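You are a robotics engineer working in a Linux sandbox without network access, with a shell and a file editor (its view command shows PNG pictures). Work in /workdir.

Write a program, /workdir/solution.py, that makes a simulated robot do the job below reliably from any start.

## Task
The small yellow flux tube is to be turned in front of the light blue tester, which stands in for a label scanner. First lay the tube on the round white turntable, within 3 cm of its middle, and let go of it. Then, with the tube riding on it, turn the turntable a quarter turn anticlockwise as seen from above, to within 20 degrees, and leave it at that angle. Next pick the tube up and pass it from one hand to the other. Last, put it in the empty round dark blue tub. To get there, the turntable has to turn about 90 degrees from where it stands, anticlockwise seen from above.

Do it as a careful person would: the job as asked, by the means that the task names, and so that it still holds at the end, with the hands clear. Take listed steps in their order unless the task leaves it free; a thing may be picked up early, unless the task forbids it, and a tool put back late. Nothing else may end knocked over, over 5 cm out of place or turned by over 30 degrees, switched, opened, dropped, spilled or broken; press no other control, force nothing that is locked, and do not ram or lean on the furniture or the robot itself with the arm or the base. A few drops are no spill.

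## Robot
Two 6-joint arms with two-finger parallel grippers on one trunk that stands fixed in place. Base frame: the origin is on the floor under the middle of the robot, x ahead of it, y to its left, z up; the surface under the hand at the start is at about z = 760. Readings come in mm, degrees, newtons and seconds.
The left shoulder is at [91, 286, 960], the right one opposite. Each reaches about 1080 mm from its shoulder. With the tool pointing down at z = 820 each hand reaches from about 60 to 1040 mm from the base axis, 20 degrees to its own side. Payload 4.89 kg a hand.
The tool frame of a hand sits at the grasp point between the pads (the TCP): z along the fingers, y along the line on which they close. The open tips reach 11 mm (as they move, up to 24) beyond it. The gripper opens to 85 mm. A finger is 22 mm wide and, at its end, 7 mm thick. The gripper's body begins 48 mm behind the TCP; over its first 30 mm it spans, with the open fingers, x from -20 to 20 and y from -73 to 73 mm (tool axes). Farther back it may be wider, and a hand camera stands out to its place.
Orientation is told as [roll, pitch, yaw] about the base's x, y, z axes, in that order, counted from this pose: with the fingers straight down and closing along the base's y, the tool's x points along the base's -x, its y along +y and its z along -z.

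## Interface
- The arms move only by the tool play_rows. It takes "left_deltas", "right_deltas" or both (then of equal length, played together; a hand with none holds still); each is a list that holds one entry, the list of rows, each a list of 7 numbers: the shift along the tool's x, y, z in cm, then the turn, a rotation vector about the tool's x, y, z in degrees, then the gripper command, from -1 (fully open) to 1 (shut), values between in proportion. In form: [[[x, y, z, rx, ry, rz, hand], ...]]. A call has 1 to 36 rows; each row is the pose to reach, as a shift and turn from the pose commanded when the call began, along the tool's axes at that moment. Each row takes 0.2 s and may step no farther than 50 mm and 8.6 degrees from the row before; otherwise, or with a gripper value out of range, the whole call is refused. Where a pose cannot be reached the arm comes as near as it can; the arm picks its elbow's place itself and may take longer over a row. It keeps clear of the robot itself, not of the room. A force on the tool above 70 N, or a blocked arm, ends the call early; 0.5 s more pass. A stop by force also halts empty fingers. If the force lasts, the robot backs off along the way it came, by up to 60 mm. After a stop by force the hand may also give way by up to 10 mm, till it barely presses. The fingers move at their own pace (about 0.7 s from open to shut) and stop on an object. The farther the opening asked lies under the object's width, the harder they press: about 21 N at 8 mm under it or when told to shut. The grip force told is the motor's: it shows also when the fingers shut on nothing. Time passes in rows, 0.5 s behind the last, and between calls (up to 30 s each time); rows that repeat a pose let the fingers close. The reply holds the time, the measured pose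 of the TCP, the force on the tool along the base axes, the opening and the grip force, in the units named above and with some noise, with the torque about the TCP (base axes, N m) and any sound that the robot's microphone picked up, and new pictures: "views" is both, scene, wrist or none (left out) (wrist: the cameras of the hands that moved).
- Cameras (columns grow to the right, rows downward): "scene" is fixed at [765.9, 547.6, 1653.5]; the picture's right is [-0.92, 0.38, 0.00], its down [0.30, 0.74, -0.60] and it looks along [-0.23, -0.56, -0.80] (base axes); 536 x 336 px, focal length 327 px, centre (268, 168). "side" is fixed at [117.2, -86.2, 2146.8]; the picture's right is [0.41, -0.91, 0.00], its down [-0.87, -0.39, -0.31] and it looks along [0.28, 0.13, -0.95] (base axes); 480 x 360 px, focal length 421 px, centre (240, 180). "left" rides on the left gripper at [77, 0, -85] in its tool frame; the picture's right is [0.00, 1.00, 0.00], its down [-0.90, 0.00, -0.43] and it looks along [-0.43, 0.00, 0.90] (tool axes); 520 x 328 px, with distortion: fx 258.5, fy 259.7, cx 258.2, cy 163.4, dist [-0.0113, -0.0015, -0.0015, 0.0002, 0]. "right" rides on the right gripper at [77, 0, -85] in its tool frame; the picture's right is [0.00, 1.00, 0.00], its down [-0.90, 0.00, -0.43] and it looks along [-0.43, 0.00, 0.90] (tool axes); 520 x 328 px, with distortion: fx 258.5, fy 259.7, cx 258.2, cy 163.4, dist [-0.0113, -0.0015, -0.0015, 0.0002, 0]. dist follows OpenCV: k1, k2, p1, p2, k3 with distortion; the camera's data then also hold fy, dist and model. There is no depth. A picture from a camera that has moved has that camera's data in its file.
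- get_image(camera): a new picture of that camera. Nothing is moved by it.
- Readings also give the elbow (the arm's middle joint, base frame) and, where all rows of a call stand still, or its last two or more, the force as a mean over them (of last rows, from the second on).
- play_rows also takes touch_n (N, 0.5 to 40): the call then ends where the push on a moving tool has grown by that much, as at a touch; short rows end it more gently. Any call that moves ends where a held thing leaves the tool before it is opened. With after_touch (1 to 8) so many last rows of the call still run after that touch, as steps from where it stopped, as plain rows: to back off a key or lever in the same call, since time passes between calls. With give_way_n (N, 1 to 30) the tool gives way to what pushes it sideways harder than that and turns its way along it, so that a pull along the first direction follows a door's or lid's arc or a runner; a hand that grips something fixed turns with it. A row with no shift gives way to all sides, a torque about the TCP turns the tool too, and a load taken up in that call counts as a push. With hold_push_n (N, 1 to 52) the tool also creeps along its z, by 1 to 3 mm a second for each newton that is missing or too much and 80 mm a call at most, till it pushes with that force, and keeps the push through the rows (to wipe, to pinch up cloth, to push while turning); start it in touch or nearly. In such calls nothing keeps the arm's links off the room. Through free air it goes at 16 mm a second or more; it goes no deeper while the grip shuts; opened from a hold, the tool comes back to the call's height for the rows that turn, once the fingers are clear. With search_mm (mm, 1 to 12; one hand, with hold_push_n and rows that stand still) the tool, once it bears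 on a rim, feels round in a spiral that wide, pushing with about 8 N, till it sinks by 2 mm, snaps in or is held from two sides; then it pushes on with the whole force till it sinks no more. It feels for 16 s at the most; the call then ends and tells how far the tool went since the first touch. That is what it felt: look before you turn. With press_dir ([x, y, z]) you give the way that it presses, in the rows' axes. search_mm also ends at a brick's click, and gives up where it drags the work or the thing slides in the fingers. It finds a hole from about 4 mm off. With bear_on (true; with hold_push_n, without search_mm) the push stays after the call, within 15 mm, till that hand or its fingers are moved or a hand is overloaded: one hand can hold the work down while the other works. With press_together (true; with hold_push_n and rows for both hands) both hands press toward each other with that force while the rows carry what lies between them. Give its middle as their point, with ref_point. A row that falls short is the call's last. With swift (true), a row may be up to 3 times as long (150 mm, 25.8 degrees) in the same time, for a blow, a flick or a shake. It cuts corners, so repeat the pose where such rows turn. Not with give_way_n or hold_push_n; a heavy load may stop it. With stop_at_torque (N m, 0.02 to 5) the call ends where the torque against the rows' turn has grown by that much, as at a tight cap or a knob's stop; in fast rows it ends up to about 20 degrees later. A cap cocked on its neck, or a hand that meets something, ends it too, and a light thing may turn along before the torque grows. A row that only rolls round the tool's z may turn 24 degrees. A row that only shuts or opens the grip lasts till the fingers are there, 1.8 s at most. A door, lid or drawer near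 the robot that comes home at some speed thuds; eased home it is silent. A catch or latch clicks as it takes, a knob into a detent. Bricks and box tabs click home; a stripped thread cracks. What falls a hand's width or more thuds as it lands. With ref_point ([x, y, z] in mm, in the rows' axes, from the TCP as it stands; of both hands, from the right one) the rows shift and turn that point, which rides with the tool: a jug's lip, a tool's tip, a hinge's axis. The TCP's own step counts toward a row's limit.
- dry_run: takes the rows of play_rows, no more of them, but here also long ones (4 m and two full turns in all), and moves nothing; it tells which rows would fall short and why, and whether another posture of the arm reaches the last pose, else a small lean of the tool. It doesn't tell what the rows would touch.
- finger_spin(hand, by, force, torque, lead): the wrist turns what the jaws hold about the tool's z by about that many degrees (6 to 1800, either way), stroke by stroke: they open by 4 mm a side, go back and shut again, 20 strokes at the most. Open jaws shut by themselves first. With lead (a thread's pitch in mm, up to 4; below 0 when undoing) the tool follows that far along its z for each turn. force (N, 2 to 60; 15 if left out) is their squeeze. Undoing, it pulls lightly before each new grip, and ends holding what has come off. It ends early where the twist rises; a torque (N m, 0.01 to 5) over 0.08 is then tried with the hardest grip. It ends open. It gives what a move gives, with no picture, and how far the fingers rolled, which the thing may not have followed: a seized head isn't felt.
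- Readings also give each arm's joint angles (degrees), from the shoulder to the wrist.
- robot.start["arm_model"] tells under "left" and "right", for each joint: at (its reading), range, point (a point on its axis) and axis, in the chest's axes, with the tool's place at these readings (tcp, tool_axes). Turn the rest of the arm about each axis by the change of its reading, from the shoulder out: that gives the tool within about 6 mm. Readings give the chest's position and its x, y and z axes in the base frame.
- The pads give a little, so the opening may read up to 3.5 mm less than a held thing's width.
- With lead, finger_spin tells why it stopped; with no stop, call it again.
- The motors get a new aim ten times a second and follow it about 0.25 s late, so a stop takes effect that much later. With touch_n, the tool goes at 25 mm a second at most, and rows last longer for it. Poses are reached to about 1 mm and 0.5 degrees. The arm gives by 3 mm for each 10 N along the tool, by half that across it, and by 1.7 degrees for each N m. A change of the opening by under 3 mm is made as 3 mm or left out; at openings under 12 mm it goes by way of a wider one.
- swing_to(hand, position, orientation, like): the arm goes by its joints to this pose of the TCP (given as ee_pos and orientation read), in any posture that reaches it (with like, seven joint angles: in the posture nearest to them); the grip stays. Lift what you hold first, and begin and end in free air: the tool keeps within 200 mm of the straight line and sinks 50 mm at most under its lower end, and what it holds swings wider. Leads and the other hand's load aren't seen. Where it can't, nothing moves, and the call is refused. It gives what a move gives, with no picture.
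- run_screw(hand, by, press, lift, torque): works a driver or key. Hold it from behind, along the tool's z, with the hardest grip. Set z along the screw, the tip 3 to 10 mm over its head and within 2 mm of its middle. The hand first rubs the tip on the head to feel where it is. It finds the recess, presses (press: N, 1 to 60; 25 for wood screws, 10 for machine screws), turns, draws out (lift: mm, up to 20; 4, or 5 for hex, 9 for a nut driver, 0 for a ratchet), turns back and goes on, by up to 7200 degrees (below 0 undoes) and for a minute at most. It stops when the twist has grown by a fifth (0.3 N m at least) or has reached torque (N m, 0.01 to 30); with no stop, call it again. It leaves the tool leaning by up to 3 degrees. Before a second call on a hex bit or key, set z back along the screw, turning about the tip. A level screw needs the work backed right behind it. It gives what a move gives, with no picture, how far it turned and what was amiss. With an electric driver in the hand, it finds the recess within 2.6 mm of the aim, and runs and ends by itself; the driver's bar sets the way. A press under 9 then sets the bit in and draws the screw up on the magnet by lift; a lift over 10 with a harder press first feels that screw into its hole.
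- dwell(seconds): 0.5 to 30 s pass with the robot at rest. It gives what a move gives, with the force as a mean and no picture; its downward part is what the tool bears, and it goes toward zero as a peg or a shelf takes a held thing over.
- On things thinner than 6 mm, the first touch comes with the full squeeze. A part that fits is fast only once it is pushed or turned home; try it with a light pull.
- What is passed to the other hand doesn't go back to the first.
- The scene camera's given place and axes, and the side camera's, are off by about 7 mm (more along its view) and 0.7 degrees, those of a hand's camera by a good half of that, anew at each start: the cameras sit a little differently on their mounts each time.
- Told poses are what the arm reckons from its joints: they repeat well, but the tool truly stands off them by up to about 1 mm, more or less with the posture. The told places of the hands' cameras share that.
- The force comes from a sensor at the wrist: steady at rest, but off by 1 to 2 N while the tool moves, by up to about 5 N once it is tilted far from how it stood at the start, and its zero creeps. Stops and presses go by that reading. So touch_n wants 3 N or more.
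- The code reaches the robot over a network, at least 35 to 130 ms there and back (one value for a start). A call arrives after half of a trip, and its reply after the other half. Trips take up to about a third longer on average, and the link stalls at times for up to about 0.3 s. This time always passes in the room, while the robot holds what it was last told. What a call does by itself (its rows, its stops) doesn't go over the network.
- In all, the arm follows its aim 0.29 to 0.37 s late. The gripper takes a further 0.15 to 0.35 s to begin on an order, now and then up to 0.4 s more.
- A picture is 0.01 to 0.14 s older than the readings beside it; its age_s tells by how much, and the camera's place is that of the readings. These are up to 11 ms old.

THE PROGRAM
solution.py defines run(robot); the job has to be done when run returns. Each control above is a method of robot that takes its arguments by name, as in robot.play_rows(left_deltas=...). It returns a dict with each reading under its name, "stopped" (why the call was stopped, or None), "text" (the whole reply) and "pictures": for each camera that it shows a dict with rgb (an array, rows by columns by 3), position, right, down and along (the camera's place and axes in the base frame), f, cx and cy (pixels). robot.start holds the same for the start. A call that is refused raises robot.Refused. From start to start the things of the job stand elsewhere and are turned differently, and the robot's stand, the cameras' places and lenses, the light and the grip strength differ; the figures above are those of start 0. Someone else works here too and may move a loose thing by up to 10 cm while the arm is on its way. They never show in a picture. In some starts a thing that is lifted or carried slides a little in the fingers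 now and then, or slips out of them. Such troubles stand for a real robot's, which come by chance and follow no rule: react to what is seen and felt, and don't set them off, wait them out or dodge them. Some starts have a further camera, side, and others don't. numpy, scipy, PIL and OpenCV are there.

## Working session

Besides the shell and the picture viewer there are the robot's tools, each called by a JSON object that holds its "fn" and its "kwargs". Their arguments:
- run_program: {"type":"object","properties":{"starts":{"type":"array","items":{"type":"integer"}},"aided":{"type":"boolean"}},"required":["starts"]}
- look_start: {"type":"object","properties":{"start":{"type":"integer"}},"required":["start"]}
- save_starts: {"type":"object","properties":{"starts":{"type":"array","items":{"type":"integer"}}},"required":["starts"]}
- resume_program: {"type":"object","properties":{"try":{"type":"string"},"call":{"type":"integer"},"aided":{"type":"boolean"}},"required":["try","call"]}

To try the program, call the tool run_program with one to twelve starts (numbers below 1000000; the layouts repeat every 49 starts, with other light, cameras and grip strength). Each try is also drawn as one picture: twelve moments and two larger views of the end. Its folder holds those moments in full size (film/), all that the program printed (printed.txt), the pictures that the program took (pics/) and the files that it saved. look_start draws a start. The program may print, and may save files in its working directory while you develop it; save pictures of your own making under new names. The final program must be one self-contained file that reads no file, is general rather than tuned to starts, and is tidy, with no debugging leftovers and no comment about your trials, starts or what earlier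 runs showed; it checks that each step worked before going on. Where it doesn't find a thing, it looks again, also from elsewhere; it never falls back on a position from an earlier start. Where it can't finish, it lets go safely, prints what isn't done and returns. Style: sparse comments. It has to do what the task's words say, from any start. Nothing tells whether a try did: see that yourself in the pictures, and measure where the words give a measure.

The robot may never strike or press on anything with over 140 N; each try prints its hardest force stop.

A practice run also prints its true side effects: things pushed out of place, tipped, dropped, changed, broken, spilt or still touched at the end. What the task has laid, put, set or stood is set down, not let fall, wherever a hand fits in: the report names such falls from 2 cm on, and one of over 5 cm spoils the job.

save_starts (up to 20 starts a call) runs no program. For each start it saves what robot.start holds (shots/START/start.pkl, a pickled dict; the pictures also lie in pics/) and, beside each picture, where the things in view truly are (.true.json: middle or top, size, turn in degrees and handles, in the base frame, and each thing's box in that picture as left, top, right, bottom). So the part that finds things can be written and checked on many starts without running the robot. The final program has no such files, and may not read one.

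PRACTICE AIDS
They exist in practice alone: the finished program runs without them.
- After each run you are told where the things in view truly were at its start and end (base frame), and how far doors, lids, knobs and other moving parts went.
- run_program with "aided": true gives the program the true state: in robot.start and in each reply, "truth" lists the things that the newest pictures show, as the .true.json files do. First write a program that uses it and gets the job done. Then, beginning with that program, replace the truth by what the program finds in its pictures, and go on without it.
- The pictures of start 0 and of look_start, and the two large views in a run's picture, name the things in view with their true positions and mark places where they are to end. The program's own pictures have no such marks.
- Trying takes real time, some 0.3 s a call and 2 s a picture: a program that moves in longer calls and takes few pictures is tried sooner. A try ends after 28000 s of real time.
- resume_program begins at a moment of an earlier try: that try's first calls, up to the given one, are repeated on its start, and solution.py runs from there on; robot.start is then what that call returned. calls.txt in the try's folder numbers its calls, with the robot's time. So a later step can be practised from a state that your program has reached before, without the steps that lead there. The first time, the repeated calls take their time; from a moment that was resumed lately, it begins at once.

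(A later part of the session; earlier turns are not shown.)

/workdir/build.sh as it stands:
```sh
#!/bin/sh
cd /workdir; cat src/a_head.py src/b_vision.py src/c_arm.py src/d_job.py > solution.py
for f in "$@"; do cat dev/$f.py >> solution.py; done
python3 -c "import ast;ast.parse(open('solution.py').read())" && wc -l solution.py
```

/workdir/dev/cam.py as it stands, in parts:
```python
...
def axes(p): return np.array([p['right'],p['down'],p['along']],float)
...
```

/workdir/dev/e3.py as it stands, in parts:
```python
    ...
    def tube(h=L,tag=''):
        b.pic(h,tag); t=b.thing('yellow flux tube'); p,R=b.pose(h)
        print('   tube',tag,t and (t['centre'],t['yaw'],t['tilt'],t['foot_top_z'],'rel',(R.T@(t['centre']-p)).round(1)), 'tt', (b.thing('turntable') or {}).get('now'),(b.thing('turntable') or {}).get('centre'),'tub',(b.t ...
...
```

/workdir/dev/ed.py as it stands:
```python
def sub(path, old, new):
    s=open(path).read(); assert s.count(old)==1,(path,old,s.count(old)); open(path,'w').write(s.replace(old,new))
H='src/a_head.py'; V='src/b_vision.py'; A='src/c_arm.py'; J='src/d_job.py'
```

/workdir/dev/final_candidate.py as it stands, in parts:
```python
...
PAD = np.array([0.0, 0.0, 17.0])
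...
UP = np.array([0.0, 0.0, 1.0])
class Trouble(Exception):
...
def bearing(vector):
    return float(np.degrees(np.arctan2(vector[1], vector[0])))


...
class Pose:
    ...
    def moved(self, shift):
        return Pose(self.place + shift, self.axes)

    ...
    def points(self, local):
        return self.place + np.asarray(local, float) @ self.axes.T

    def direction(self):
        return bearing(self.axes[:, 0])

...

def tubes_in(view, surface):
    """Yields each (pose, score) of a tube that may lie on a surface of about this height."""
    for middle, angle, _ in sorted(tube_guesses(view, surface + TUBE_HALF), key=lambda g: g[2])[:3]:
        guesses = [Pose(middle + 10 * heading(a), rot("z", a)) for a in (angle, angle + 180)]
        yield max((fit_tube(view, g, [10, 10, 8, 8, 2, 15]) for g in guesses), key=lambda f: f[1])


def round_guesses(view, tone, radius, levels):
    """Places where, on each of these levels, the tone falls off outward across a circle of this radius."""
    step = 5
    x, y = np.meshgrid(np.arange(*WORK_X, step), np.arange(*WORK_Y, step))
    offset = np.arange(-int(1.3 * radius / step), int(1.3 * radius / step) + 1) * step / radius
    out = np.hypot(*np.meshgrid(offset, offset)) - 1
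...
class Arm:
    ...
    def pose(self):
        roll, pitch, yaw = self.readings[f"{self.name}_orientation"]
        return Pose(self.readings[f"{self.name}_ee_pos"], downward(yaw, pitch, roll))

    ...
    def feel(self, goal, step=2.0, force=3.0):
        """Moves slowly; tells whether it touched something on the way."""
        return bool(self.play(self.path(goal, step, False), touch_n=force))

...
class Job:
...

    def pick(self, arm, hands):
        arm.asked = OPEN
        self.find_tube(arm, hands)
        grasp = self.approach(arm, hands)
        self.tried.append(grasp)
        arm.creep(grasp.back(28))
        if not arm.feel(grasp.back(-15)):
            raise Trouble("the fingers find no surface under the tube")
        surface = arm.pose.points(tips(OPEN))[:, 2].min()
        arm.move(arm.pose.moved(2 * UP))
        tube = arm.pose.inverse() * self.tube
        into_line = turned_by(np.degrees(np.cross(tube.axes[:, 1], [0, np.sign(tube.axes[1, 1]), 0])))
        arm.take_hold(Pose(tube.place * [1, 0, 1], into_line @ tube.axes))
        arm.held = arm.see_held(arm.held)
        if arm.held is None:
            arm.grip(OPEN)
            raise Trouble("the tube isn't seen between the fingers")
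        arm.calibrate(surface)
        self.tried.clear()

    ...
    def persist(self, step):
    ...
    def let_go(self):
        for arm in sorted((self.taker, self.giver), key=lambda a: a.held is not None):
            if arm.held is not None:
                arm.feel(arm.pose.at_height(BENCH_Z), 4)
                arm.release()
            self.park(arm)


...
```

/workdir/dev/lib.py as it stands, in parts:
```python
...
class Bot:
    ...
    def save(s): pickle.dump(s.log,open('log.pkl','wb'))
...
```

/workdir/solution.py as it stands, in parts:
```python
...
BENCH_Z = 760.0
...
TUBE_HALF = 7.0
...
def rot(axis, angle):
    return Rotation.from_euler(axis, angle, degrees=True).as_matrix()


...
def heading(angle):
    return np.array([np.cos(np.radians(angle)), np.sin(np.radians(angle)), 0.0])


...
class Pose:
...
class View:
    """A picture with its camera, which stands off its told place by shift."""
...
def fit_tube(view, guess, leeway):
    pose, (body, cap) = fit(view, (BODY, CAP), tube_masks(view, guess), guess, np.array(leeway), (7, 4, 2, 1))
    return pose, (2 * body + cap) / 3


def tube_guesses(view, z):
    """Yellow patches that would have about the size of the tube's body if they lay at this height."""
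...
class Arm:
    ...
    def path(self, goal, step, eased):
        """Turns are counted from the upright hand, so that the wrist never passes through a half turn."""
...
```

{"fn": "run_program", "kwargs": {"starts": [1103,1104,1105,1106,1107,1108,1109,1110,1111,1112,1113,1114]}}

```text
start 1103: the program ran to its end; ended at 145 s after 70 calls; force stops 0; side effects: none; picture: runs/034_start1103/film.png
truly, at the start (base frame, mm): yellow flux tube middle [747.0, 328.0, 767.0], turned -45.0 degrees; turntable plate top [757.0, 92.0, 912.0], turned -135.0 degrees; turntable middle [757.0, 92.0, 906.0], turned to 0.0 degrees (shut 0.0, open 360.0); dark blue tub middle [364.0, -77.0, 803.0], turned -72.0 degrees; red test probe middle [467.0, -254.0, 769.0], turned 135.0 degrees; earth lead middle [764.0, -217.0, 766.0]; unwound stator core middle [757.0, 92.0, 825.0], turned -135.0 degrees; probe lead middle [648.0, -374.0, 764.0]; coil tester test key middle [871.0, -118.0, 796.0], slid to -0.0 (shut 0.0, open 2.0)
truly, at the end (base frame, mm): yellow flux tube middle [364.0, -69.0, 769.0], turned -173.0 degrees; turntable plate top [757.0, 92.0, 912.0], turned -50.0 degrees; turntable middle [757.0, 92.0, 906.0], turned to 84.6 degrees (shut 0.0, open 360.0); dark blue tub middle [365.0, -77.0, 803.0], turned -72.0 degrees; red test probe middle [467.0, -254.0, 769.0], turned 135.0 degrees; probe lead middle [648.0, -374.0, 764.0]; test voltage dial middle [757.0, -438.0, 820.0], turned to 0.0 degrees (shut 0.0, open 100.0); turntable base middle [757.0, 92.0, 895.0], turned -135.0 degrees
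truly, parts that move: turntable turns from 0 (shut) to 360 (open) degrees: 0 at the start, -0.1 to 84.6 on the way, 84.6 at the end; coil tester test key slides from 0 (shut) to 2 (open) mm: -0 at the start, -0 to -0 on the way, -0 at the end; test voltage dial turns from 0 (shut) to 100 (open) degrees: 0 at the start, 0 to 0 on the way, 0 at the end; coil tester power key slides from 0 (shut) to 2 (open) mm: -0 at the start, -0 to -0 on the way, -0 at the end
Done: the turntable was turned by 84 degrees and the tube is in the tub.

start 1104: the program ran to its end; ended at 147 s after 70 calls; force stops 0; side effects: none; picture: runs/034_start1104/film.png
truly, at the start (base frame, mm): yellow flux tube middle [811.0, 370.0, 767.0], turned -45.0 degrees; turntable plate top [757.0, 163.0, 912.0], turned -135.0 degrees; turntable middle [757.0, 163.0, 906.0], turned to 0.0 degrees (shut 0.0, open 360.0); dark blue tub middle [353.0, -6.0, 803.0], turned 103.0 degrees; red test probe middle [467.0, -184.0, 769.0], turned 135.0 degrees; unwound stator core middle [757.0, 163.0, 825.0], turned -135.0 degrees
truly, at the end (base frame, mm): yellow flux tube middle [349.0, 6.0, 769.0], turned -173.0 degrees; turntable plate top [757.0, 163.0, 912.0], turned -46.0 degrees; turntable middle [757.0, 163.0, 906.0], turned to 89.3 degrees (shut 0.0, open 360.0); dark blue tub middle [354.0, -6.0, 803.0], turned 103.0 degrees; red test probe middle [467.0, -184.0, 769.0], turned 135.0 degrees; probe lead middle [648.0, -304.0, 764.0]; turntable base middle [757.0, 163.0, 895.0], turned -135.0 degrees; test voltage dial middle [757.0, -368.0, 820.0], turned to 0.0 degrees (shut 0.0, open 100.0); unwound stator core middle [757.0, 163.0, 825.0], turned -135.0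 degrees
truly, parts that move: turntable turns from 0 (shut) to 360 (open) degrees: 0 at the start, 0 to 89.3 on the way, 89.3 at the end; test voltage dial turns from 0 (shut) to 100 (open) degrees: 0 at the start, 0 to 0 on the way, 0 at the end; high voltage key slides from 0 (shut) to 2 (open) mm: -0 at the start, -0 to -0 on the way, -0 at the end; coil tester power key slides from 0 (shut) to 2 (open) mm: -0 at the start, -0 to -0 on the way, -0 at the end; coil tester test key slides from 0 (shut) to 2 (open) mm: -0 at the start, -0 to -0 on the way, -0 at the end
Done: the turntable was turned by 89 degrees and the tube is in the tub.

start 1105: the program ran to its end; ended at 188 s after 96 calls; force stops 0; side effects: none; picture: runs/034_start1105/film.png
truly, at the start (base frame, mm): yellow flux tube middle [854.0, 325.0, 767.0], turned -45.0 degrees; turntable plate top [757.0, 92.0, 912.0], turned -135.0 degrees; turntable middle [757.0, 92.0, 906.0], turned to 0.0 degrees (shut 0.0, open 360.0); dark blue tub middle [390.0, -43.0, 803.0], turned -108.0 degrees; unwound stator core middle [757.0, 92.0, 825.0], turned -135.0 degrees; red test probe middle [467.0, -254.0, 769.0], turned 135.0 degrees; earth lead middle [764.0, -217.0, 766.0]; coil tester test key middle [871.0, -118.0, 796.0], slid to -0.0 (shut 0.0, open 2.0)
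truly, at the end (base frame, mm): yellow flux tube middle [391.0, -34.0, 769.0], turned -168.0 degrees; turntable plate top [757.0, 92.0, 912.0], turned -47.0 degrees; turntable middle [757.0, 92.0, 906.0], turned to 87.8 degrees (shut 0.0, open 360.0); dark blue tub middle [390.0, -43.0, 803.0], turned -108.0 degrees; red test probe middle [467.0, -254.0, 769.0], turned 135.0 degrees; probe lead middle [648.0, -374.0, 764.0]; test voltage dial middle [757.0, -438.0, 820.0], turned to 0.0 degrees (shut 0.0, open 100.0); turntable base middle [757.0, 92.0, 895.0], turned -135.0 degrees
truly, parts that move: turntable turns from 0 (shut) to 360 (open) degrees: 0 at the start, -0.1 to 87.8 on the way, 87.8 at the end; coil tester test key slides from 0 (shut) to 2 (open) mm: -0 at the start, -0 to -0 on the way, -0 at the end; test voltage dial turns from 0 (shut) to 100 (open) degrees: 0 at the start, 0 to 0 on the way, 0 at the end; coil tester power key slides from 0 (shut) to 2 (open) mm: -0 at the start, -0 to -0 on the way, -0 at the end
Trying again: the tube slipped out of the left hand.
Trying again: the tube slipped out of the left hand.
Done: the turntable was turned by 88 degrees and the tube is in the tub.

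start 1106: the program ran to its end; ended at 145 s after 70 calls; force stops 0; side effects: none; picture: runs/034_start1106/film.png
truly, at the start (base frame, mm): yellow flux tube middle [848.0, 312.0, 767.0], turned -45.0 degrees; turntable plate top [792.0, 127.0, 912.0], turned -135.0 degrees; turntable middle [792.0, 127.0, 906.0], turned to 0.0 degrees (shut 0.0, open 360.0); dark blue tub middle [392.0, -44.0, 803.0], turned -10.0 degrees; red test probe middle [503.0, -219.0, 769.0], turned 135.0 degrees; earth lead middle [800.0, -182.0, 766.0]; unwound stator core middle [792.0, 127.0, 825.0], turned -135.0 degrees; probe lead middle [683.0, -339.0, 764.0]; coil tester test key middle [906.0, -83.0, 796.0], slid to -0.0 (shut 0.0, open 2.0); test voltage dial middle [792.0, -403.0, 820.0], turned to 0.0 degrees (shut 0.0, open 100.0); coil tester power key middle [940.0, -49.0, 796.0], slid to -0.0 (shut 0.0, open 2.0)
truly, at the end (base frame, mm): yellow flux tube middle [389.0, -36.0, 769.0], turned -154.0 degrees; turntable plate top [792.0, 127.0, 912.0], turned -47.0 degrees; turntable middle [792.0, 127.0, 906.0], turned to 88.3 degrees (shut 0.0, open 360.0); dark blue tub middle [393.0, -45.0, 803.0], turned -10.0 degrees; red test probe middle [503.0, -219.0, 769.0], turned 135.0 degrees; probe lead middle [683.0, -339.0, 764.0]; test voltage dial middle [792.0, -403.0, 820.0], turned to 0.0 degrees (shut 0.0, open 100.0); turntable base middle [792.0, 127.0, 895.0], turned -135.0 degrees
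truly, parts that move: turntable turns from 0 (shut) to 360 (open) degrees: 0 at the start, 0 to 88.3 on the way, 88.3 at the end; coil tester test key slides from 0 (shut) to 2 (open) mm: -0 at the start, -0 to -0 on the way, -0 at the end; test voltage dial turns from 0 (shut) to 100 (open) degrees: 0 at the start, 0 to 0 on the way, 0 at the end; coil tester power key slides from 0 (shut) to 2 (open) mm: -0 at the start, -0 to -0 on the way, -0 at the end
Done: the turntable was turned by 88 degrees and the tube is in the tub.

start 1107: the program ran to its end; ended at 149 s after 70 calls; force stops 0; side effects: none; picture: runs/034_start1107/film.png
truly, at the start (base frame, mm): yellow flux tube middle [769.0, 327.0, 767.0], turned -45.0 degrees; turntable plate top [721.0, 127.0, 912.0], turned -135.0 degrees; turntable middle [721.0, 127.0, 906.0], turned to 0.0 degrees (shut 0.0, open 360.0); dark blue tub middle [349.0, -4.0, 803.0], turned -46.0 degrees; unwound stator core middle [721.0, 127.0, 825.0], turned -135.0 degrees; earth lead middle [729.0, -182.0, 766.0]; red test probe middle [432.0, -219.0, 769.0], turned 135.0 degrees; coil tester test key middle [836.0, -83.0, 796.0], slid to -0.0 (shut 0.0, open 2.0); coil tester power key middle [869.0, -49.0, 796.0], slid to -0.0 (shut 0.0, open 2.0); probe lead middle [612.0, -339.0, 764.0]
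truly, at the end (base frame, mm): yellow flux tube middle [348.0, 9.0, 769.0], turned -177.0 degrees; turntable plate top [721.0, 127.0, 912.0], turned -50.0 degrees; turntable middle [721.0, 127.0, 906.0], turned to 84.9 degrees (shut 0.0, open 360.0); dark blue tub middle [350.0, -4.0, 803.0], turned -46.0 degrees; red test probe middle [432.0, -219.0, 769.0], turned 135.0 degrees; probe lead middle [612.0, -339.0, 764.0]; test voltage dial middle [721.0, -403.0, 820.0], turned to 0.0 degrees (shut 0.0, open 100.0); turntable base middle [721.0, 127.0, 895.0], turned -135.0 degrees; high voltage key middle [767.0, -371.0, 797.0], slid to -0.0 (shut 0.0, open 2.0); unwound stator core middle [721.0, 127.0, 825.0], turned -135.0 degrees; insulation tester power key middle [795.0, -343.0, 797.0], slid to -0.0 (shut 0.0, open 2.0); earth lead middle [729.0, -182.0, 766.0]
truly, parts that move: turntable turns from 0 (shut) to 360 (open) degrees: 0 at the start, -0.1 to 84.9 on the way, 84.9 at the end; coil tester test key slides from 0 (shut) to 2 (open) mm: -0 at the start, -0 to -0 on the way, -0 at the end; coil tester power key slides from 0 (shut) to 2 (open) mm: -0 at the start, -0 to -0 on the way, -0 at the end; test voltage dial turns from 0 (shut) to 100 (open) degrees: 0 at the start, 0 to 0 on the way, 0 at the end; high voltage key slides from 0 (shut) to 2 (open) mm: -0 at the start, -0 to -0 on the way, -0 at the end; insulation tester power key slides from 0 (shut) to 2 (open) mm: -0 at the start, -0 to -0 on the way, -0 at the end
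Done: the turntable was turned by 85 degrees and the tube is in the tub.

start 1108: the program ran to its end; ended at 139 s after 70 calls; force stops 0; side effects: none; picture: runs/034_start1108/film.png
truly, at the start (base frame, mm): yellow flux tube middle [879.0, 303.0, 767.0], turned -45.0 degrees; turntable plate top [792.0, 57.0, 912.0], turned -135.0 degrees; turntable middle [792.0, 57.0, 906.0], turned to 0.0 degrees (shut 0.0, open 360.0); dark blue tub middle [436.0, -102.0, 803.0], turned 100.0 degrees; unwound stator core middle [792.0, 57.0, 825.0], turned -135.0 degrees; red test probe middle [503.0, -290.0, 769.0], turned 135.0 degrees
truly, at the end (base frame, mm): yellow flux tube middle [435.0, -91.0, 769.0], turned -179.0 degrees; turntable plate top [792.0, 57.0, 912.0], turned -44.0 degrees; turntable middle [792.0, 57.0, 906.0], turned to 90.6 degrees (shut 0.0, open 360.0); dark blue tub middle [436.0, -102.0, 803.0], turned 100.0 degrees; red test probe middle [503.0, -290.0, 769.0], turned 135.0 degrees; probe lead middle [683.0, -410.0, 764.0]; test voltage dial middle [792.0, -474.0, 820.0], turned to 0.0 degrees (shut 0.0, open 100.0)
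truly, parts that move: turntable turns from 0 (shut) to 360 (open) degrees: 0 at the start, -0.2 to 90.6 on the way, 90.6 at the end; coil tester power key slides from 0 (shut) to 2 (open) mm: -0 at the start, -0 to -0 on the way, -0 at the end; coil tester test key slides from 0 (shut) to 2 (open) mm: -0 at the start, -0 to -0 on the way, -0 at the end; test voltage dial turns from 0 (shut) to 100 (open) degrees: 0 at the start, 0 to 0 on the way, 0 at the end
Done: the turntable was turned by 91 degrees and the tube is in the tub.

start 1109: the program ran to its end; ended at 146 s after 70 calls; force stops 0; side effects: none; picture: runs/034_start1109/film.png
truly, at the start (base frame, mm): yellow flux tube middle [814.0, 271.0, 767.0], turned -45.0 degrees; turntable plate top [757.0, 92.0, 912.0], turned -135.0 degrees; turntable middle [757.0, 92.0, 906.0], turned to 0.0 degrees (shut 0.0, open 360.0); dark blue tub middle [351.0, -98.0, 803.0], turned -40.0 degrees; turntable base middle [757.0, 92.0, 895.0], turned -135.0 degrees; unwound stator core middle [757.0, 92.0, 825.0], turned -135.0 degrees; red test probe middle [467.0, -254.0, 769.0], turned 135.0 degrees; earth lead middle [764.0, -217.0, 766.0]; coil tester test key middle [871.0, -118.0, 796.0], slid to -0.0 (shut 0.0, open 2.0); coil tester power key middle [905.0, -84.0, 796.0], slid to -0.0 (shut 0.0, open 2.0)
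truly, at the end (base frame, mm): yellow flux tube middle [349.0, -86.0, 773.0], turned -179.0 degrees; turntable plate top [757.0, 92.0, 912.0], turned -47.0 degrees; turntable middle [757.0, 92.0, 906.0], turned to 87.7 degrees (shut 0.0, open 360.0); dark blue tub middle [352.0, -98.0, 803.0], turned -40.0 degrees; red test probe middle [467.0, -254.0, 769.0], turned 135.0 degrees; probe lead middle [648.0, -374.0, 764.0]; test voltage dial middle [757.0, -438.0, 820.0], turned to 0.0 degrees (shut 0.0, open 100.0); turntable base middle [757.0, 92.0, 895.0], turned -135.0 degrees
truly, parts that move: turntable turns from 0 (shut) to 360 (open) degrees: 0 at the start, -0.1 to 87.7 on the way, 87.7 at the end; coil tester test key slides from 0 (shut) to 2 (open) mm: -0 at the start, -0 to -0 on the way, -0 at the end; coil tester power key slides from 0 (shut) to 2 (open) mm: -0 at the start, -0 to -0 on the way, -0 at the end; test voltage dial turns from 0 (shut) to 100 (open) degrees: 0 at the start, 0 to 0 on the way, 0 at the end
Done: the turntable was turned by 88 degrees and the tube is in the tub.

start 1110: the program ran to its end; ended at 146 s after 70 calls; force stops 0; side effects: none; picture: runs/034_start1110/film.png
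truly, at the start (base frame, mm): yellow flux tube middle [811.0, 404.0, 767.0], turned -45.0 degrees; turntable plate top [792.0, 127.0, 912.0], turned -135.0 degrees; turntable middle [792.0, 127.0, 906.0], turned to 0.0 degrees (shut 0.0, open 360.0); dark blue tub middle [391.0, -50.0, 803.0], turned -40.0 degrees; red test probe middle [503.0, -219.0, 769.0], turned 135.0 degrees; unwound stator core middle [792.0, 127.0, 825.0], turned -135.0 degrees; earth lead middle [800.0, -182.0, 766.0]
truly, at the end (base frame, mm): yellow flux tube middle [387.0, -41.0, 769.0], turned 174.0 degrees; turntable plate top [792.0, 127.0, 912.0], turned -47.0 degrees; turntable middle [792.0, 127.0, 906.0], turned to 87.8 degrees (shut 0.0, open 360.0); dark blue tub middle [392.0, -50.0, 803.0], turned -40.0 degrees; red test probe middle [503.0, -219.0, 769.0], turned 135.0 degrees; probe lead middle [683.0, -339.0, 764.0]; test voltage dial middle [792.0, -403.0, 820.0], turned to 0.0 degrees (shut 0.0, open 100.0); turntable base middle [792.0, 127.0, 895.0], turned -135.0 degrees
truly, parts that move: turntable turns from 0 (shut) to 360 (open) degrees: 0 at the start, -0.1 to 87.8 on the way, 87.8 at the end; test voltage dial turns from 0 (shut) to 100 (open) degrees: 0 at the start, 0 to 0 on the way, 0 at the end; coil tester power key slides from 0 (shut) to 2 (open) mm: -0 at the start, -0 to -0 on the way, -0 at the end; coil tester test key slides from 0 (shut) to 2 (open) mm: -0 at the start, -0 to -0 on the way, -0 at the end
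Done: the turntable was turned by 87 degrees and the tube is in the tub.

start 1111: the program ran to its end; ended at 140 s after 70 calls; force stops 0; side effects: none; picture: runs/034_start1111/film.png
truly, at the start (base frame, mm): yellow flux tube middle [735.0, 335.0, 767.0], turned -45.0 degrees; turntable plate top [757.0, 92.0, 912.0], turned -135.0 degrees; turntable middle [757.0, 92.0, 906.0], turned to 0.0 degrees (shut 0.0, open 360.0); dark blue tub middle [388.0, -126.0, 803.0], turned 61.0 degrees; red test probe middle [467.0, -254.0, 769.0], turned 135.0 degrees; earth lead middle [764.0, -217.0, 766.0]; unwound stator core middle [757.0, 92.0, 825.0], turned -135.0 degrees; probe lead middle [648.0, -374.0, 764.0]
truly, at the end (base frame, mm): yellow flux tube middle [385.0, -121.0, 769.0], turned -169.0 degrees; turntable plate top [757.0, 92.0, 912.0], turned -50.0 degrees; turntable middle [757.0, 92.0, 906.0], turned to 85.2 degrees (shut 0.0, open 360.0); dark blue tub middle [389.0, -127.0, 803.0], turned 61.0 degrees; red test probe middle [467.0, -254.0, 769.0], turned 135.0 degrees; probe lead middle [648.0, -374.0, 764.0]; test voltage dial middle [757.0, -438.0, 820.0], turned to 0.0 degrees (shut 0.0, open 100.0); turntable base middle [757.0, 92.0, 895.0], turned -135.0 degrees
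truly, parts that move: turntable turns from 0 (shut) to 360 (open) degrees: 0 at the start, -0.2 to 85.2 on the way, 85.2 at the end; test voltage dial turns from 0 (shut) to 100 (open) degrees: 0 at the start, 0 to 0 on the way, 0 at the end; coil tester power key slides from 0 (shut) to 2 (open) mm: -0 at the start, -0 to -0 on the way, -0 at the end; coil tester test key slides from 0 (shut) to 2 (open) mm: -0 at the start, -0 to -0 on the way, -0 at the end
Done: the turntable was turned by 85 degrees and the tube is in the tub.

start 1112: the program ran to its end; ended at 1438 s after 728 calls; force stops 0; side effects: none; picture: runs/034_start1112/film.png
truly, at the start (base frame, mm): yellow flux tube middle [910.0, 291.0, 767.0], turned -45.0 degrees; turntable plate top [792.0, 127.0, 912.0], turned -135.0 degrees; turntable middle [792.0, 127.0, 906.0], turned to 0.0 degrees (shut 0.0, open 360.0); dark blue tub middle [390.0, -64.0, 803.0], turned 87.0 degrees; red test probe middle [503.0, -219.0, 769.0], turned 135.0 degrees
truly, at the end (base frame, mm): yellow flux tube middle [890.0, 331.0, 769.0], turned -27.0 degrees; turntable plate top [792.0, 127.0, 912.0], turned -135.0 degrees; turntable middle [792.0, 127.0, 906.0], turned to 0.0 degrees (shut 0.0, open 360.0); dark blue tub middle [390.0, -64.0, 803.0], turned 87.0 degrees; red test probe middle [503.0, -219.0, 769.0], turned 135.0 degrees; probe lead middle [683.0, -339.0, 764.0]; test voltage dial middle [792.0, -403.0, 820.0], turned to 0.0 degrees (shut 0.0, open 100.0); turntable base middle [792.0, 127.0, 895.0], turned -135.0 degrees
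truly, parts that move: turntable turns from 0 (shut) to 360 (open) degrees: 0 at the start, 0 to 0 on the way, 0 at the end; test voltage dial turns from 0 (shut) to 100 (open) degrees: 0 at the start, 0 to 0 on the way, 0 at the end; coil tester power key slides from 0 (shut) to 2 (open) mm: -0 at the start, -0 to -0 on the way, -0 at the end; coil tester test key slides from 0 (shut) to 2 (open) mm: -0 at the start, -0 to -0 on the way, -0 at the end
Trying again: the left hand missed the tube.
Trying again: the tube slipped out of the left hand.
Trying again: the tube isn't seen at one place.
Trying again: the tube isn't seen at one place.
Trying again: the tube isn't seen at one place.
Trying again: the tube isn't seen at one place.
Trying again: the tube isn't seen at one place.
Not done: lay the tube on it; turn it a quarter; pass the tube to the other hand; put the tube in the tub (the tube isn't seen at one place).

start 1113: the program ran to its end; ended at 177 s after 84 calls; force stops 0; side effects: none; picture: runs/034_start1113/film.png
truly, at the start (base frame, mm): yellow flux tube middle [822.0, 259.0, 767.0], turned -45.0 degrees; turntable plate top [792.0, 57.0, 912.0], turned -135.0 degrees; turntable middle [792.0, 57.0, 906.0], turned to 0.0 degrees (shut 0.0, open 360.0); dark blue tub middle [388.0, -120.0, 803.0], turned 6.0 degrees
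truly, at the end (base frame, mm): yellow flux tube middle [387.0, -117.0, 769.0], turned -171.0 degrees; turntable plate top [792.0, 57.0, 912.0], turned -48.0 degrees; turntable middle [792.0, 57.0, 906.0], turned to 87.2 degrees (shut 0.0, open 360.0); dark blue tub middle [389.0, -120.0, 803.0], turned 6.0 degrees; red test probe middle [503.0, -290.0, 769.0], turned 135.0 degrees; probe lead middle [683.0, -410.0, 764.0]; test voltage dial middle [792.0, -474.0, 820.0], turned to 0.0 degrees (shut 0.0, open 100.0)
truly, parts that move: turntable turns from 0 (shut) to 360 (open) degrees: 0 at the start, -0.1 to 87.2 on the way, 87.2 at the end; coil tester power key slides from 0 (shut) to 2 (open) mm: -0 at the start, -0 to -0 on the way, -0 at the end; coil tester test key slides from 0 (shut) to 2 (open) mm: -0 at the start, -0 to -0 on the way, -0 at the end; test voltage dial turns from 0 (shut) to 100 (open) degrees: 0 at the start, 0 to 0 on the way, 0 at the end
Trying again: the tube slipped out of the left hand.
Done: the turntable was turned by 87 degrees and the tube is in the tub.

start 1114: the program ran to its end; ended at 139 s after 70 calls; force stops 0; side effects: none; picture: runs/034_start1114/film.png
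truly, at the start (base frame, mm): yellow flux tube middle [821.0, 298.0, 767.0], turned -45.0 degrees; turntable plate top [792.0, 57.0, 912.0], turned -135.0 degrees; turntable middle [792.0, 57.0, 906.0], turned to 0.0 degrees (shut 0.0, open 360.0); dark blue tub middle [409.0, -103.0, 803.0], turned 43.0 degrees; unwound stator core middle [792.0, 57.0, 825.0], turned -135.0 degrees; red test probe middle [503.0, -290.0, 769.0], turned 135.0 degrees; earth lead middle [800.0, -252.0, 766.0]; coil tester test key middle [906.0, -154.0, 796.0], slid to -0.0 (shut 0.0, open 2.0); probe lead middle [683.0, -409.0, 764.0]; coil tester power key middle [940.0, -120.0, 796.0], slid to -0.0 (shut 0.0, open 2.0)
truly, at the end (base frame, mm): yellow flux tube middle [414.0, -100.0, 769.0], turned 171.0 degrees; turntable plate top [792.0, 57.0, 912.0], turned -46.0 degrees; turntable middle [792.0, 57.0, 906.0], turned to 89.3 degrees (shut 0.0, open 360.0); dark blue tub middle [409.0, -103.0, 803.0], turned 43.0 degrees; red test probe middle [503.0, -290.0, 769.0], turned 135.0 degrees; probe lead middle [683.0, -409.0, 764.0]
truly, parts that move: turntable turns from 0 (shut) to 360 (open) degrees: 0 at the start, -0.1 to 89.3 on the way, 89.3 at the end; coil tester test key slides from 0 (shut) to 2 (open) mm: -0 at the start, -0 to -0 on the way, -0 at the end; coil tester power key slides from 0 (shut) to 2 (open) mm: -0 at the start, -0 to -0 on the way, -0 at the end
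Done: the turntable was turned by 89 degrees and the tube is in the tub.
```

View /workdir/runs/034_start1112/film.png

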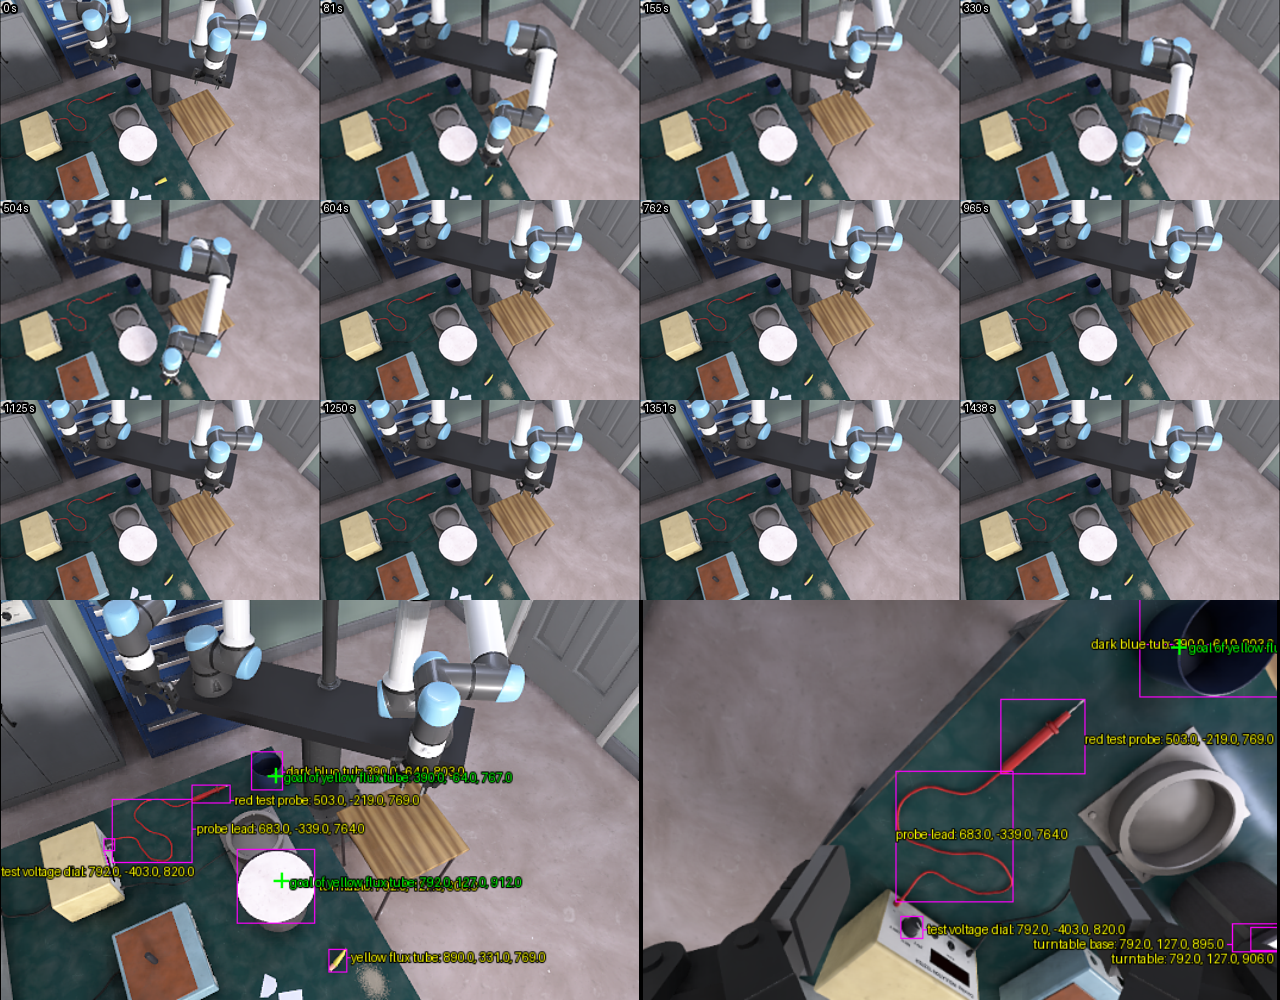

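```bash
cd /workdir && ls runs/034_start1112 && ls runs/034_start1112/pics | head -40 && ls runs/034_start1112/pics | wc -l && sed -n 1,75p runs/034_start1112/calls.txt | cut -c1-200
```

```text
calls.txt
film
film.png
pics
printed.txt
solution.py
000_left.json
000_left.png
000_right.json
000_right.png
000_scene.json
000_scene.png
000_side.json
000_side.png
004_left.json
004_left.png
007_left.json
007_left.png
010_left.json
010_left.png
012_left.json
012_left.png
017_left.json
017_left.png
029_left.json
029_left.png
034_left.json
034_left.png
040_left.json
040_left.png
046_left.json
046_left.png
049_scene.json
049_scene.png
050_side.json
050_side.png
053_left.json
053_left.png
055_left.json
055_left.png
058_left.json
058_left.png
060_left.json
060_left.png
065_left.json
065_left.png
684
1 7.0 s play_rows
2 10.8 s play_rows
3 10.9 s get_image
4 12.5 s play_rows
5 12.5 s get_image
6 18.3 s play_rows
7 18.4 s get_image
8 21.8 s play_rows
9 21.9 s get_image
10 24.6 s play_rows
11 31.4 s play_rows
12 31.5 s get_image
13 34.1 s play_rows
14 38.0 s play_rows
15 39.3 s play_rows
16 40.9 s play_rows
17 42.4 s play_rows
18 44.2 s play_rows
19 46.3 s play_rows
20 54.0 s play_rows
21 54.0 s get_image
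22 61.3 s play_rows
23 68.2 s play_rows
24 68.2 s get_image
25 71.2 s play_rows
26 75.1 s play_rows
27 76.4 s play_rows
28 78.0 s play_rows
29 78.1 s get_image
30 80.0 s play_rows
31 81.1 s dwell
32 83.0 s play_rows
33 84.5 s play_rows
34 84.6 s get_image
35 88.3 s play_rows
36 88.3 s get_image
37 88.4 s get_image
38 93.5 s play_rows
39 93.5 s get_image
40 95.0 s play_rows
41 95.1 s get_image
42 98.6 s play_rows
43 98.7 s get_image
44 103.4 s play_rows
45 103.5 s get_image
46 106.8 s play_rows
47 113.7 s play_rows
48 113.7 s get_image
49 115.9 s play_rows
50 117.1 s play_rows
51 117.2 s get_image
52 121.1 s play_rows
53 121.2 s get_image
54 121.2 s get_image
55 126.5 s play_rows
56 126.6 s get_image
57 128.2 s play_rows
58 128.2 s get_image
59 131.8 s play_rows
60 131.8 s get_image
61 136.6 s play_rows
62 136.6 s get_image
63 140.0 s play_rows
64 146.8 s play_rows
65 146.9 s get_image
66 149.3 s play_rows
67 150.5 s play_rows
68 150.6 s get_image
69 154.7 s play_rows
70 154.8 s get_image
71 154.8 s get_image
72 159.8 s play_rows
73 159.9 s get_image
74 161.4 s play_rows
75 161.5 s get_image
```

```bash
cd /workdir && python3 - <<'E'
from PIL import Image, ImageDraw
import glob
fs=sorted(glob.glob('runs/034_start1112/pics/*_left.png'))[4:16]
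W,H=520,328
m=Image.new('RGB',(W*3,H*4))
for i,f in enumerate(fs):
    im=Image.open(f).convert('RGB'); ImageDraw.Draw(im).text((4,4),f.split('/')[-1],fill=(255,255,0)); m.paste(im,(i%3*W,i//3*H))
m.save('dev/v.png')
E
cat runs/034_start1112/pics/040_left.json
```

```text
{"position": [858.9, 354.8, 848.2], "right": [0.3507, 0.9365, 0.004], "down": [0.7123, -0.2695, 0.6482], "along": [0.608, -0.2245, -0.7615], "f": 258.5, "cx": 258.2, "cy": 163.4, "fy": 259.7, "dist": [-0.0113, -0.0015, -0.0015, 0.0002, 0], "model": "radial", "age_s": 0.052}
```

View /workdir/dev/v.png

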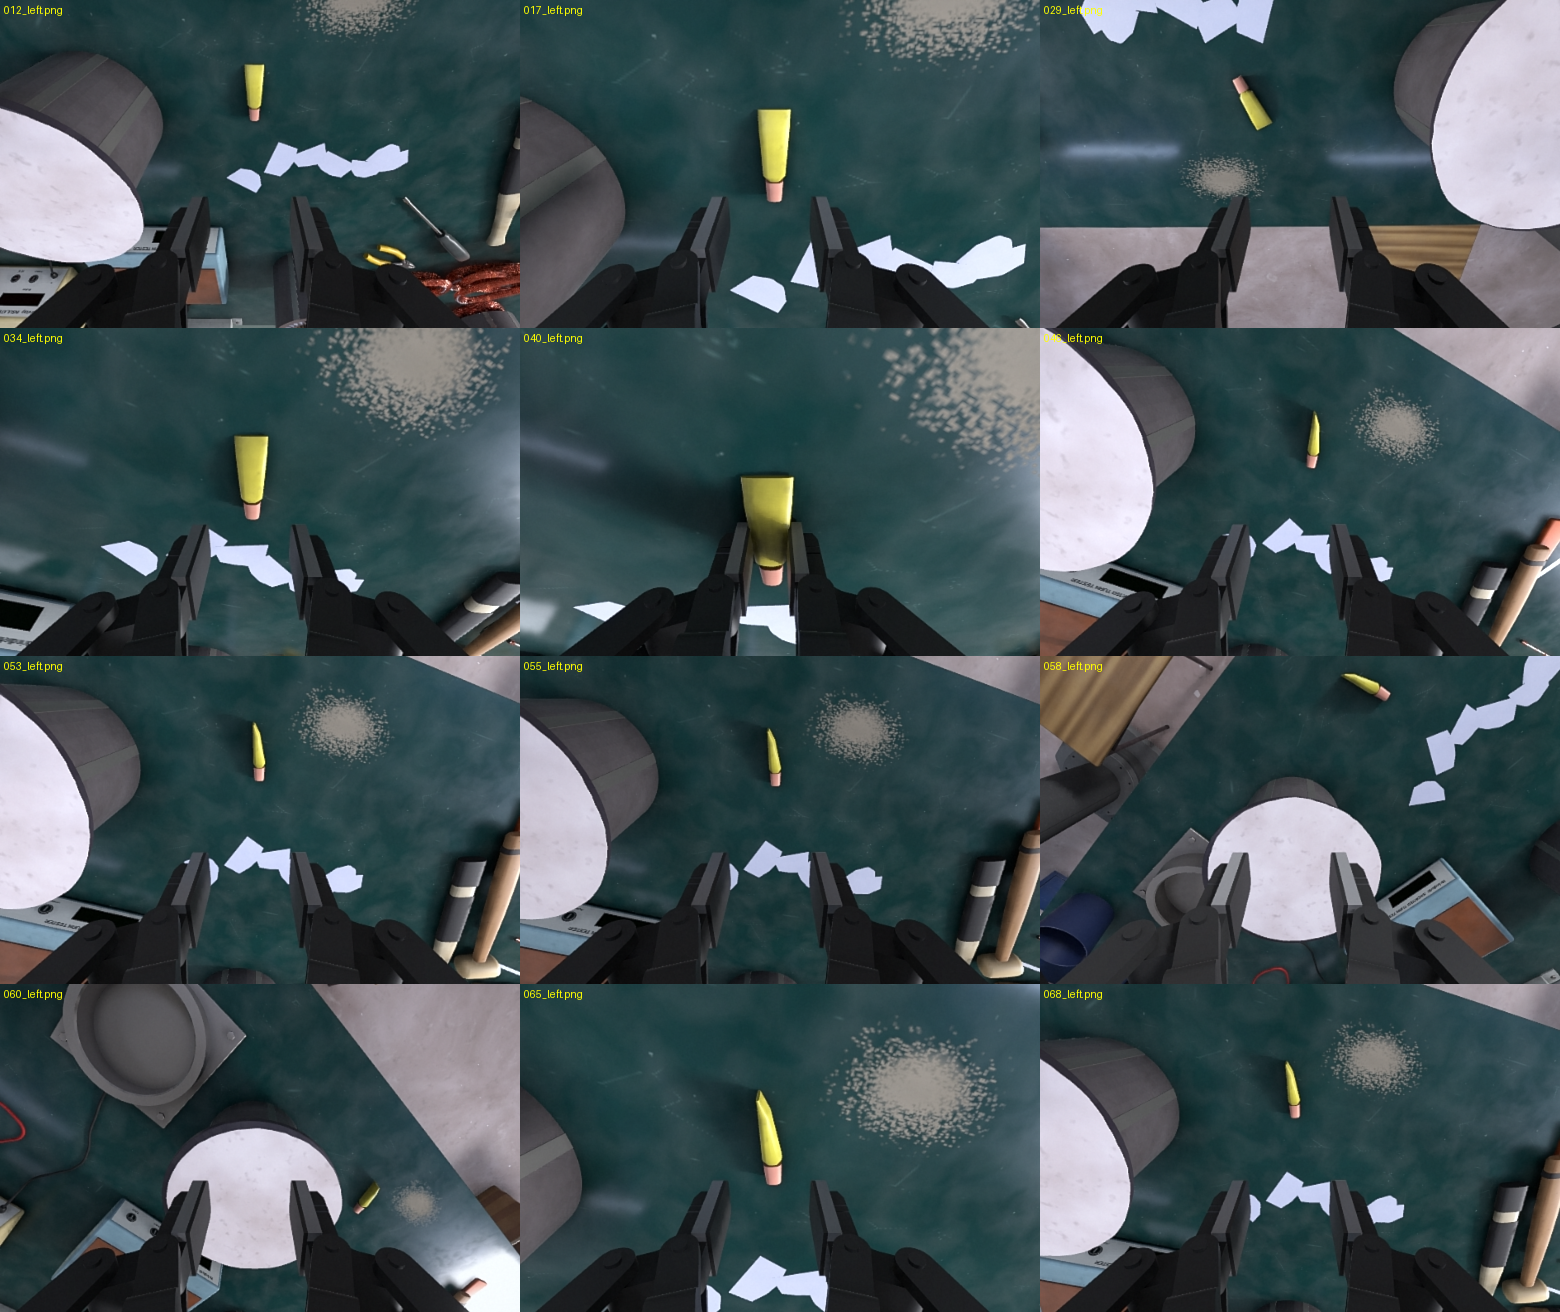

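```bash
cd /workdir && cp -r src src_v4 && cat > dev/t_edge.py <<'E'
import sys, json, glob, numpy as np
from PIL import Image
sys.path.insert(0,'.')
from solution import *
def load(f):
    p=json.load(open(f[:-4]+'.json')); p['rgb']=np.array(Image.open(f).convert('RGB')); return View(p)
for f in sorted(glob.glob('runs/034_start1112/pics/*.png'))[6:24]:
    v=load(f)
    for middle, angle, _ in sorted(tube_guesses(v, BENCH_Z + TUBE_HALF), key=lambda g: g[2])[:1]:
        out=[]
        for roll,lee in ((0,[10,10,8,8,2,15]),(180,[10,10,8,8,2,15]),(90,[10,8,10,20,15,4]),(-90,[10,8,10,20,15,4])):
            p,s=max((fit_tube(v,Pose(middle+10*heading(a),rot('xz',[roll,a])),lee) for a in (angle,angle+180)),key=lambda f:f[1])
            e=Rotation.from_matrix(p.axes).as_euler('xyz',degrees=True)
            out.append(f"{s:.2f} {p.place.round().astype(int).tolist()}{e.round().astype(int).tolist()}".replace(', ',','))
        print(f.split('/')[-1][:-4],' | '.join(out))
E
python3 dev/t_edge.py
```

```text
012_left 1.00 [905,287,768][0,0,-45] | 0.91 [902,290,772][180,-1,-45] | 0.68 [905,290,771][86,-1,-49] | 0.67 [904,286,769][-80,-1,-42]
017_left 1.00 [906,287,768][-1,0,-45] | 0.99 [904,289,770][180,-3,-45] | 0.66 [906,290,771][88,-1,-49] | 0.66 [905,286,768][-84,0,-42]
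029_left 1.00 [956,324,770][3,0,-20] | 1.00 [956,326,762][-178,0,-18] | 0.99 [955,324,769][39,1,-18] | 1.00 [957,326,764][-144,-1,-21]
034_left 1.00 [950,317,769][0,1,-20] | 0.96 [944,319,771][-178,-4,-20] | 0.63 [948,319,771][89,0,-24] | 0.65 [947,317,771][-80,-1,-18]
040_left 0.92 [949,317,769][2,1,-19] | 0.77 [944,319,768][-178,-5,-20] | 0.57 [948,319,769][94,0,-23] | 0.54 [943,318,772][-96,0,-17]
046_left 0.58 [890,327,764][0,0,-31] | 0.61 [891,327,761][175,0,-31] | 0.88 [888,323,764][92,0,-20] | 0.92 [889,326,765][-83,1,-27]
049_scene 0.71 [899,321,767][2,0,-28] | 0.71 [900,321,766][-177,0,-29] | 0.95 [899,318,767][91,0,-18] | 0.95 [900,320,768][-85,0,-27]
050_side 0.65 [896,327,765][-1,0,-29] | 0.69 [895,327,765][178,0,-27] | 0.71 [898,323,767][90,0,-18] | 0.91 [894,327,766][-86,0,-28]
053_left 0.63 [890,327,764][2,0,-31] | 0.64 [890,327,761][178,0,-31] | 0.83 [886,324,768][92,-1,-21] | 1.00 [888,326,765][-87,1,-28]
055_left 0.64 [890,326,760][2,0,-31] | 0.65 [889,326,761][178,0,-31] | 0.87 [886,324,766][76,1,-19] | 1.00 [888,326,765][-88,1,-27]
058_left 0.63 [886,332,763][0,0,-31] | 0.63 [886,332,763][176,0,-30] | 0.87 [883,329,767][91,0,-20] | 0.96 [884,331,767][-89,0,-27]
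060_left 0.88 [893,327,766][-4,0,-30] | 0.88 [892,326,765][179,0,-22] | 0.92 [895,326,764][83,3,-16] | 0.96 [893,327,766][-97,2,-28]
065_left 0.63 [889,327,766][0,0,-30] | 0.60 [890,327,765][179,0,-31] | 0.69 [889,323,763][74,2,-19] | 0.97 [888,326,766][-87,1,-27]
068_left 0.63 [890,326,762][2,0,-30] | 0.64 [889,327,763][179,0,-31] | 0.86 [887,324,765][86,0,-20] | 1.00 [888,326,765][-88,0,-27]
071_scene 0.71 [900,321,767][2,0,-28] | 0.70 [899,317,767][-178,0,-19] | 0.95 [899,317,767][95,0,-18] | 0.95 [900,320,768][-88,0,-26]
072_side 0.74 [895,327,765][1,0,-27] | 0.68 [895,327,765][178,0,-28] | 0.71 [898,323,766][91,0,-18] | 0.94 [895,328,766][-97,0,-29]
074_left 0.63 [890,326,762][1,0,-31] | 0.67 [890,326,761][178,0,-31] | 0.92 [888,323,763][77,1,-19] | 1.00 [888,326,767][-89,1,-27]
```

```bash
cd /workdir && python3 - <<'E'
import sys; sys.path.insert(0,'dev')
from ed import *
sub(V,'''def tubes_in(view, surface):
    """Yields each (pose, score) of a tube that may lie on a surface of about this height."""
    for middle, angle, _ in sorted(tube_guesses(view, surface + TUBE_HALF), key=lambda g: g[2])[:3]:
        guesses = [Pose(middle + 10 * heading(a), rot("z", a)) for a in (angle, angle + 180)]
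        yield max((fit_tube(view, g, [10, 10, 8, 8, 2, 15]) for g in guesses), key=lambda f: f[1])
''','''def tubes_in(view, surface):
    """Yields each (pose, score) of a tube that may lie, flat or on its edge, on a surface of about this height."""
    def fits(roll, leeway):
        guesses = [Pose(middle + 10 * heading(a), rot("xz", [roll, a])) for a in (angle, angle + 180)]
        return [fit_tube(view, guess, leeway) for guess in guesses]

    for middle, angle, _ in sorted(tube_guesses(view, surface + TUBE_HALF), key=lambda g: g[2])[:3]:
        found = fits(0, [10, 10, 8, 8, 2, 15])
        if 0.4 < max(score for _, score in found) < 0.9:
            found += [(pose, score - 0.08) for roll in (90, -90) for pose, score in fits(roll, [10, 8, 10, 12, 15, 3])]
        yield max(found, key=lambda f: f[1])
''')
sub(J,'''    def pick(self, arm, hands):
''','''    def tip_over(self, arm):
        """From the surface, a fingertip nudges the upper edge of the tail, so that the tube falls on its face."""
        along = heading(self.tube.direction())
        to_tail = (self.tube.points([-20, 0, 0]) - arm.pose.points(PAD)) @ along * along
        arm.feel(arm.pose.moved(13 * UP + to_tail), 4)
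        arm.feel(arm.pose.moved(-32 * heading(bearing(self.tube.axes[:, 2]))), 3)

    def pick(self, arm, hands):
''')
sub(J,'''            raise Trouble("the fingers find no surface under the tube")
''','''            raise Trouble("the fingers find no surface under the tube")
        if abs(self.tube.axes[2, 2]) < 0.7:
            self.tip_over(arm)
            raise Trouble("the tube stood on its edge")
''')
E
cat > dev/r_lay.py <<'E'


def _resume(robot):
    job = Job(robot)
    job.plate = Pose([792., 127., 912.]); job.tub = Pose([390., -64., 760.])
    job.giver.camera_shift = np.array([0., 0., 0.])
    steps = [job.survey, job.lay, job.turn, job.hand_over, job.put_in_tub]
    for s in steps: job.persist(s)
    job.let_go()
E
./build.sh trace; awk 'length>120{print FILENAME": "FNR": "length}' src/*.py
```

```text
892 solution.py
```

{"fn": "resume_program", "kwargs": {"try": "034_start1112", "call": 35}}

```text
start 1112: the program ran to its end; ended at 304 s after 96 calls; force stops 0; side effects: none; picture: runs/035_start1112/film.png
truly, at the start (base frame, mm): yellow flux tube middle [910.0, 291.0, 767.0], turned -45.0 degrees; turntable plate top [792.0, 127.0, 912.0], turned -135.0 degrees; turntable middle [792.0, 127.0, 906.0], turned to 0.0 degrees (shut 0.0, open 360.0); dark blue tub middle [390.0, -64.0, 803.0], turned 87.0 degrees; red test probe middle [503.0, -219.0, 769.0], turned 135.0 degrees
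truly, at the end (base frame, mm): yellow flux tube middle [390.0, -57.0, 769.0], turned 178.0 degrees; turntable plate top [792.0, 127.0, 912.0], turned -48.0 degrees; turntable middle [792.0, 127.0, 906.0], turned to 87.4 degrees (shut 0.0, open 360.0); dark blue tub middle [390.0, -64.0, 803.0], turned 87.0 degrees; red test probe middle [503.0, -219.0, 769.0], turned 135.0 degrees; probe lead middle [683.0, -339.0, 764.0]; test voltage dial middle [792.0, -403.0, 820.0], turned to 0.0 degrees (shut 0.0, open 100.0); turntable base middle [792.0, 127.0, 895.0], turned -135.0 degrees
truly, parts that move: turntable turns from 0 (shut) to 360 (open) degrees: 0 at the start, -0.2 to 87.4 on the way, 87.4 at the end; test voltage dial turns from 0 (shut) to 100 (open) degrees: 0 at the start, 0 to 0 on the way, 0 at the end; coil tester power key slides from 0 (shut) to 2 (open) mm: -0 at the start, -0 to -0 on the way, -0 at the end; coil tester test key slides from 0 (shut) to 2 (open) mm: -0 at the start, -0 to -0 on the way, -0 at the end
Trying again: the tube stood on its edge.
Trying again: the tube slipped out of the left hand.
Done: the turntable was turned by 87 degrees and the tube is in the tub.
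```

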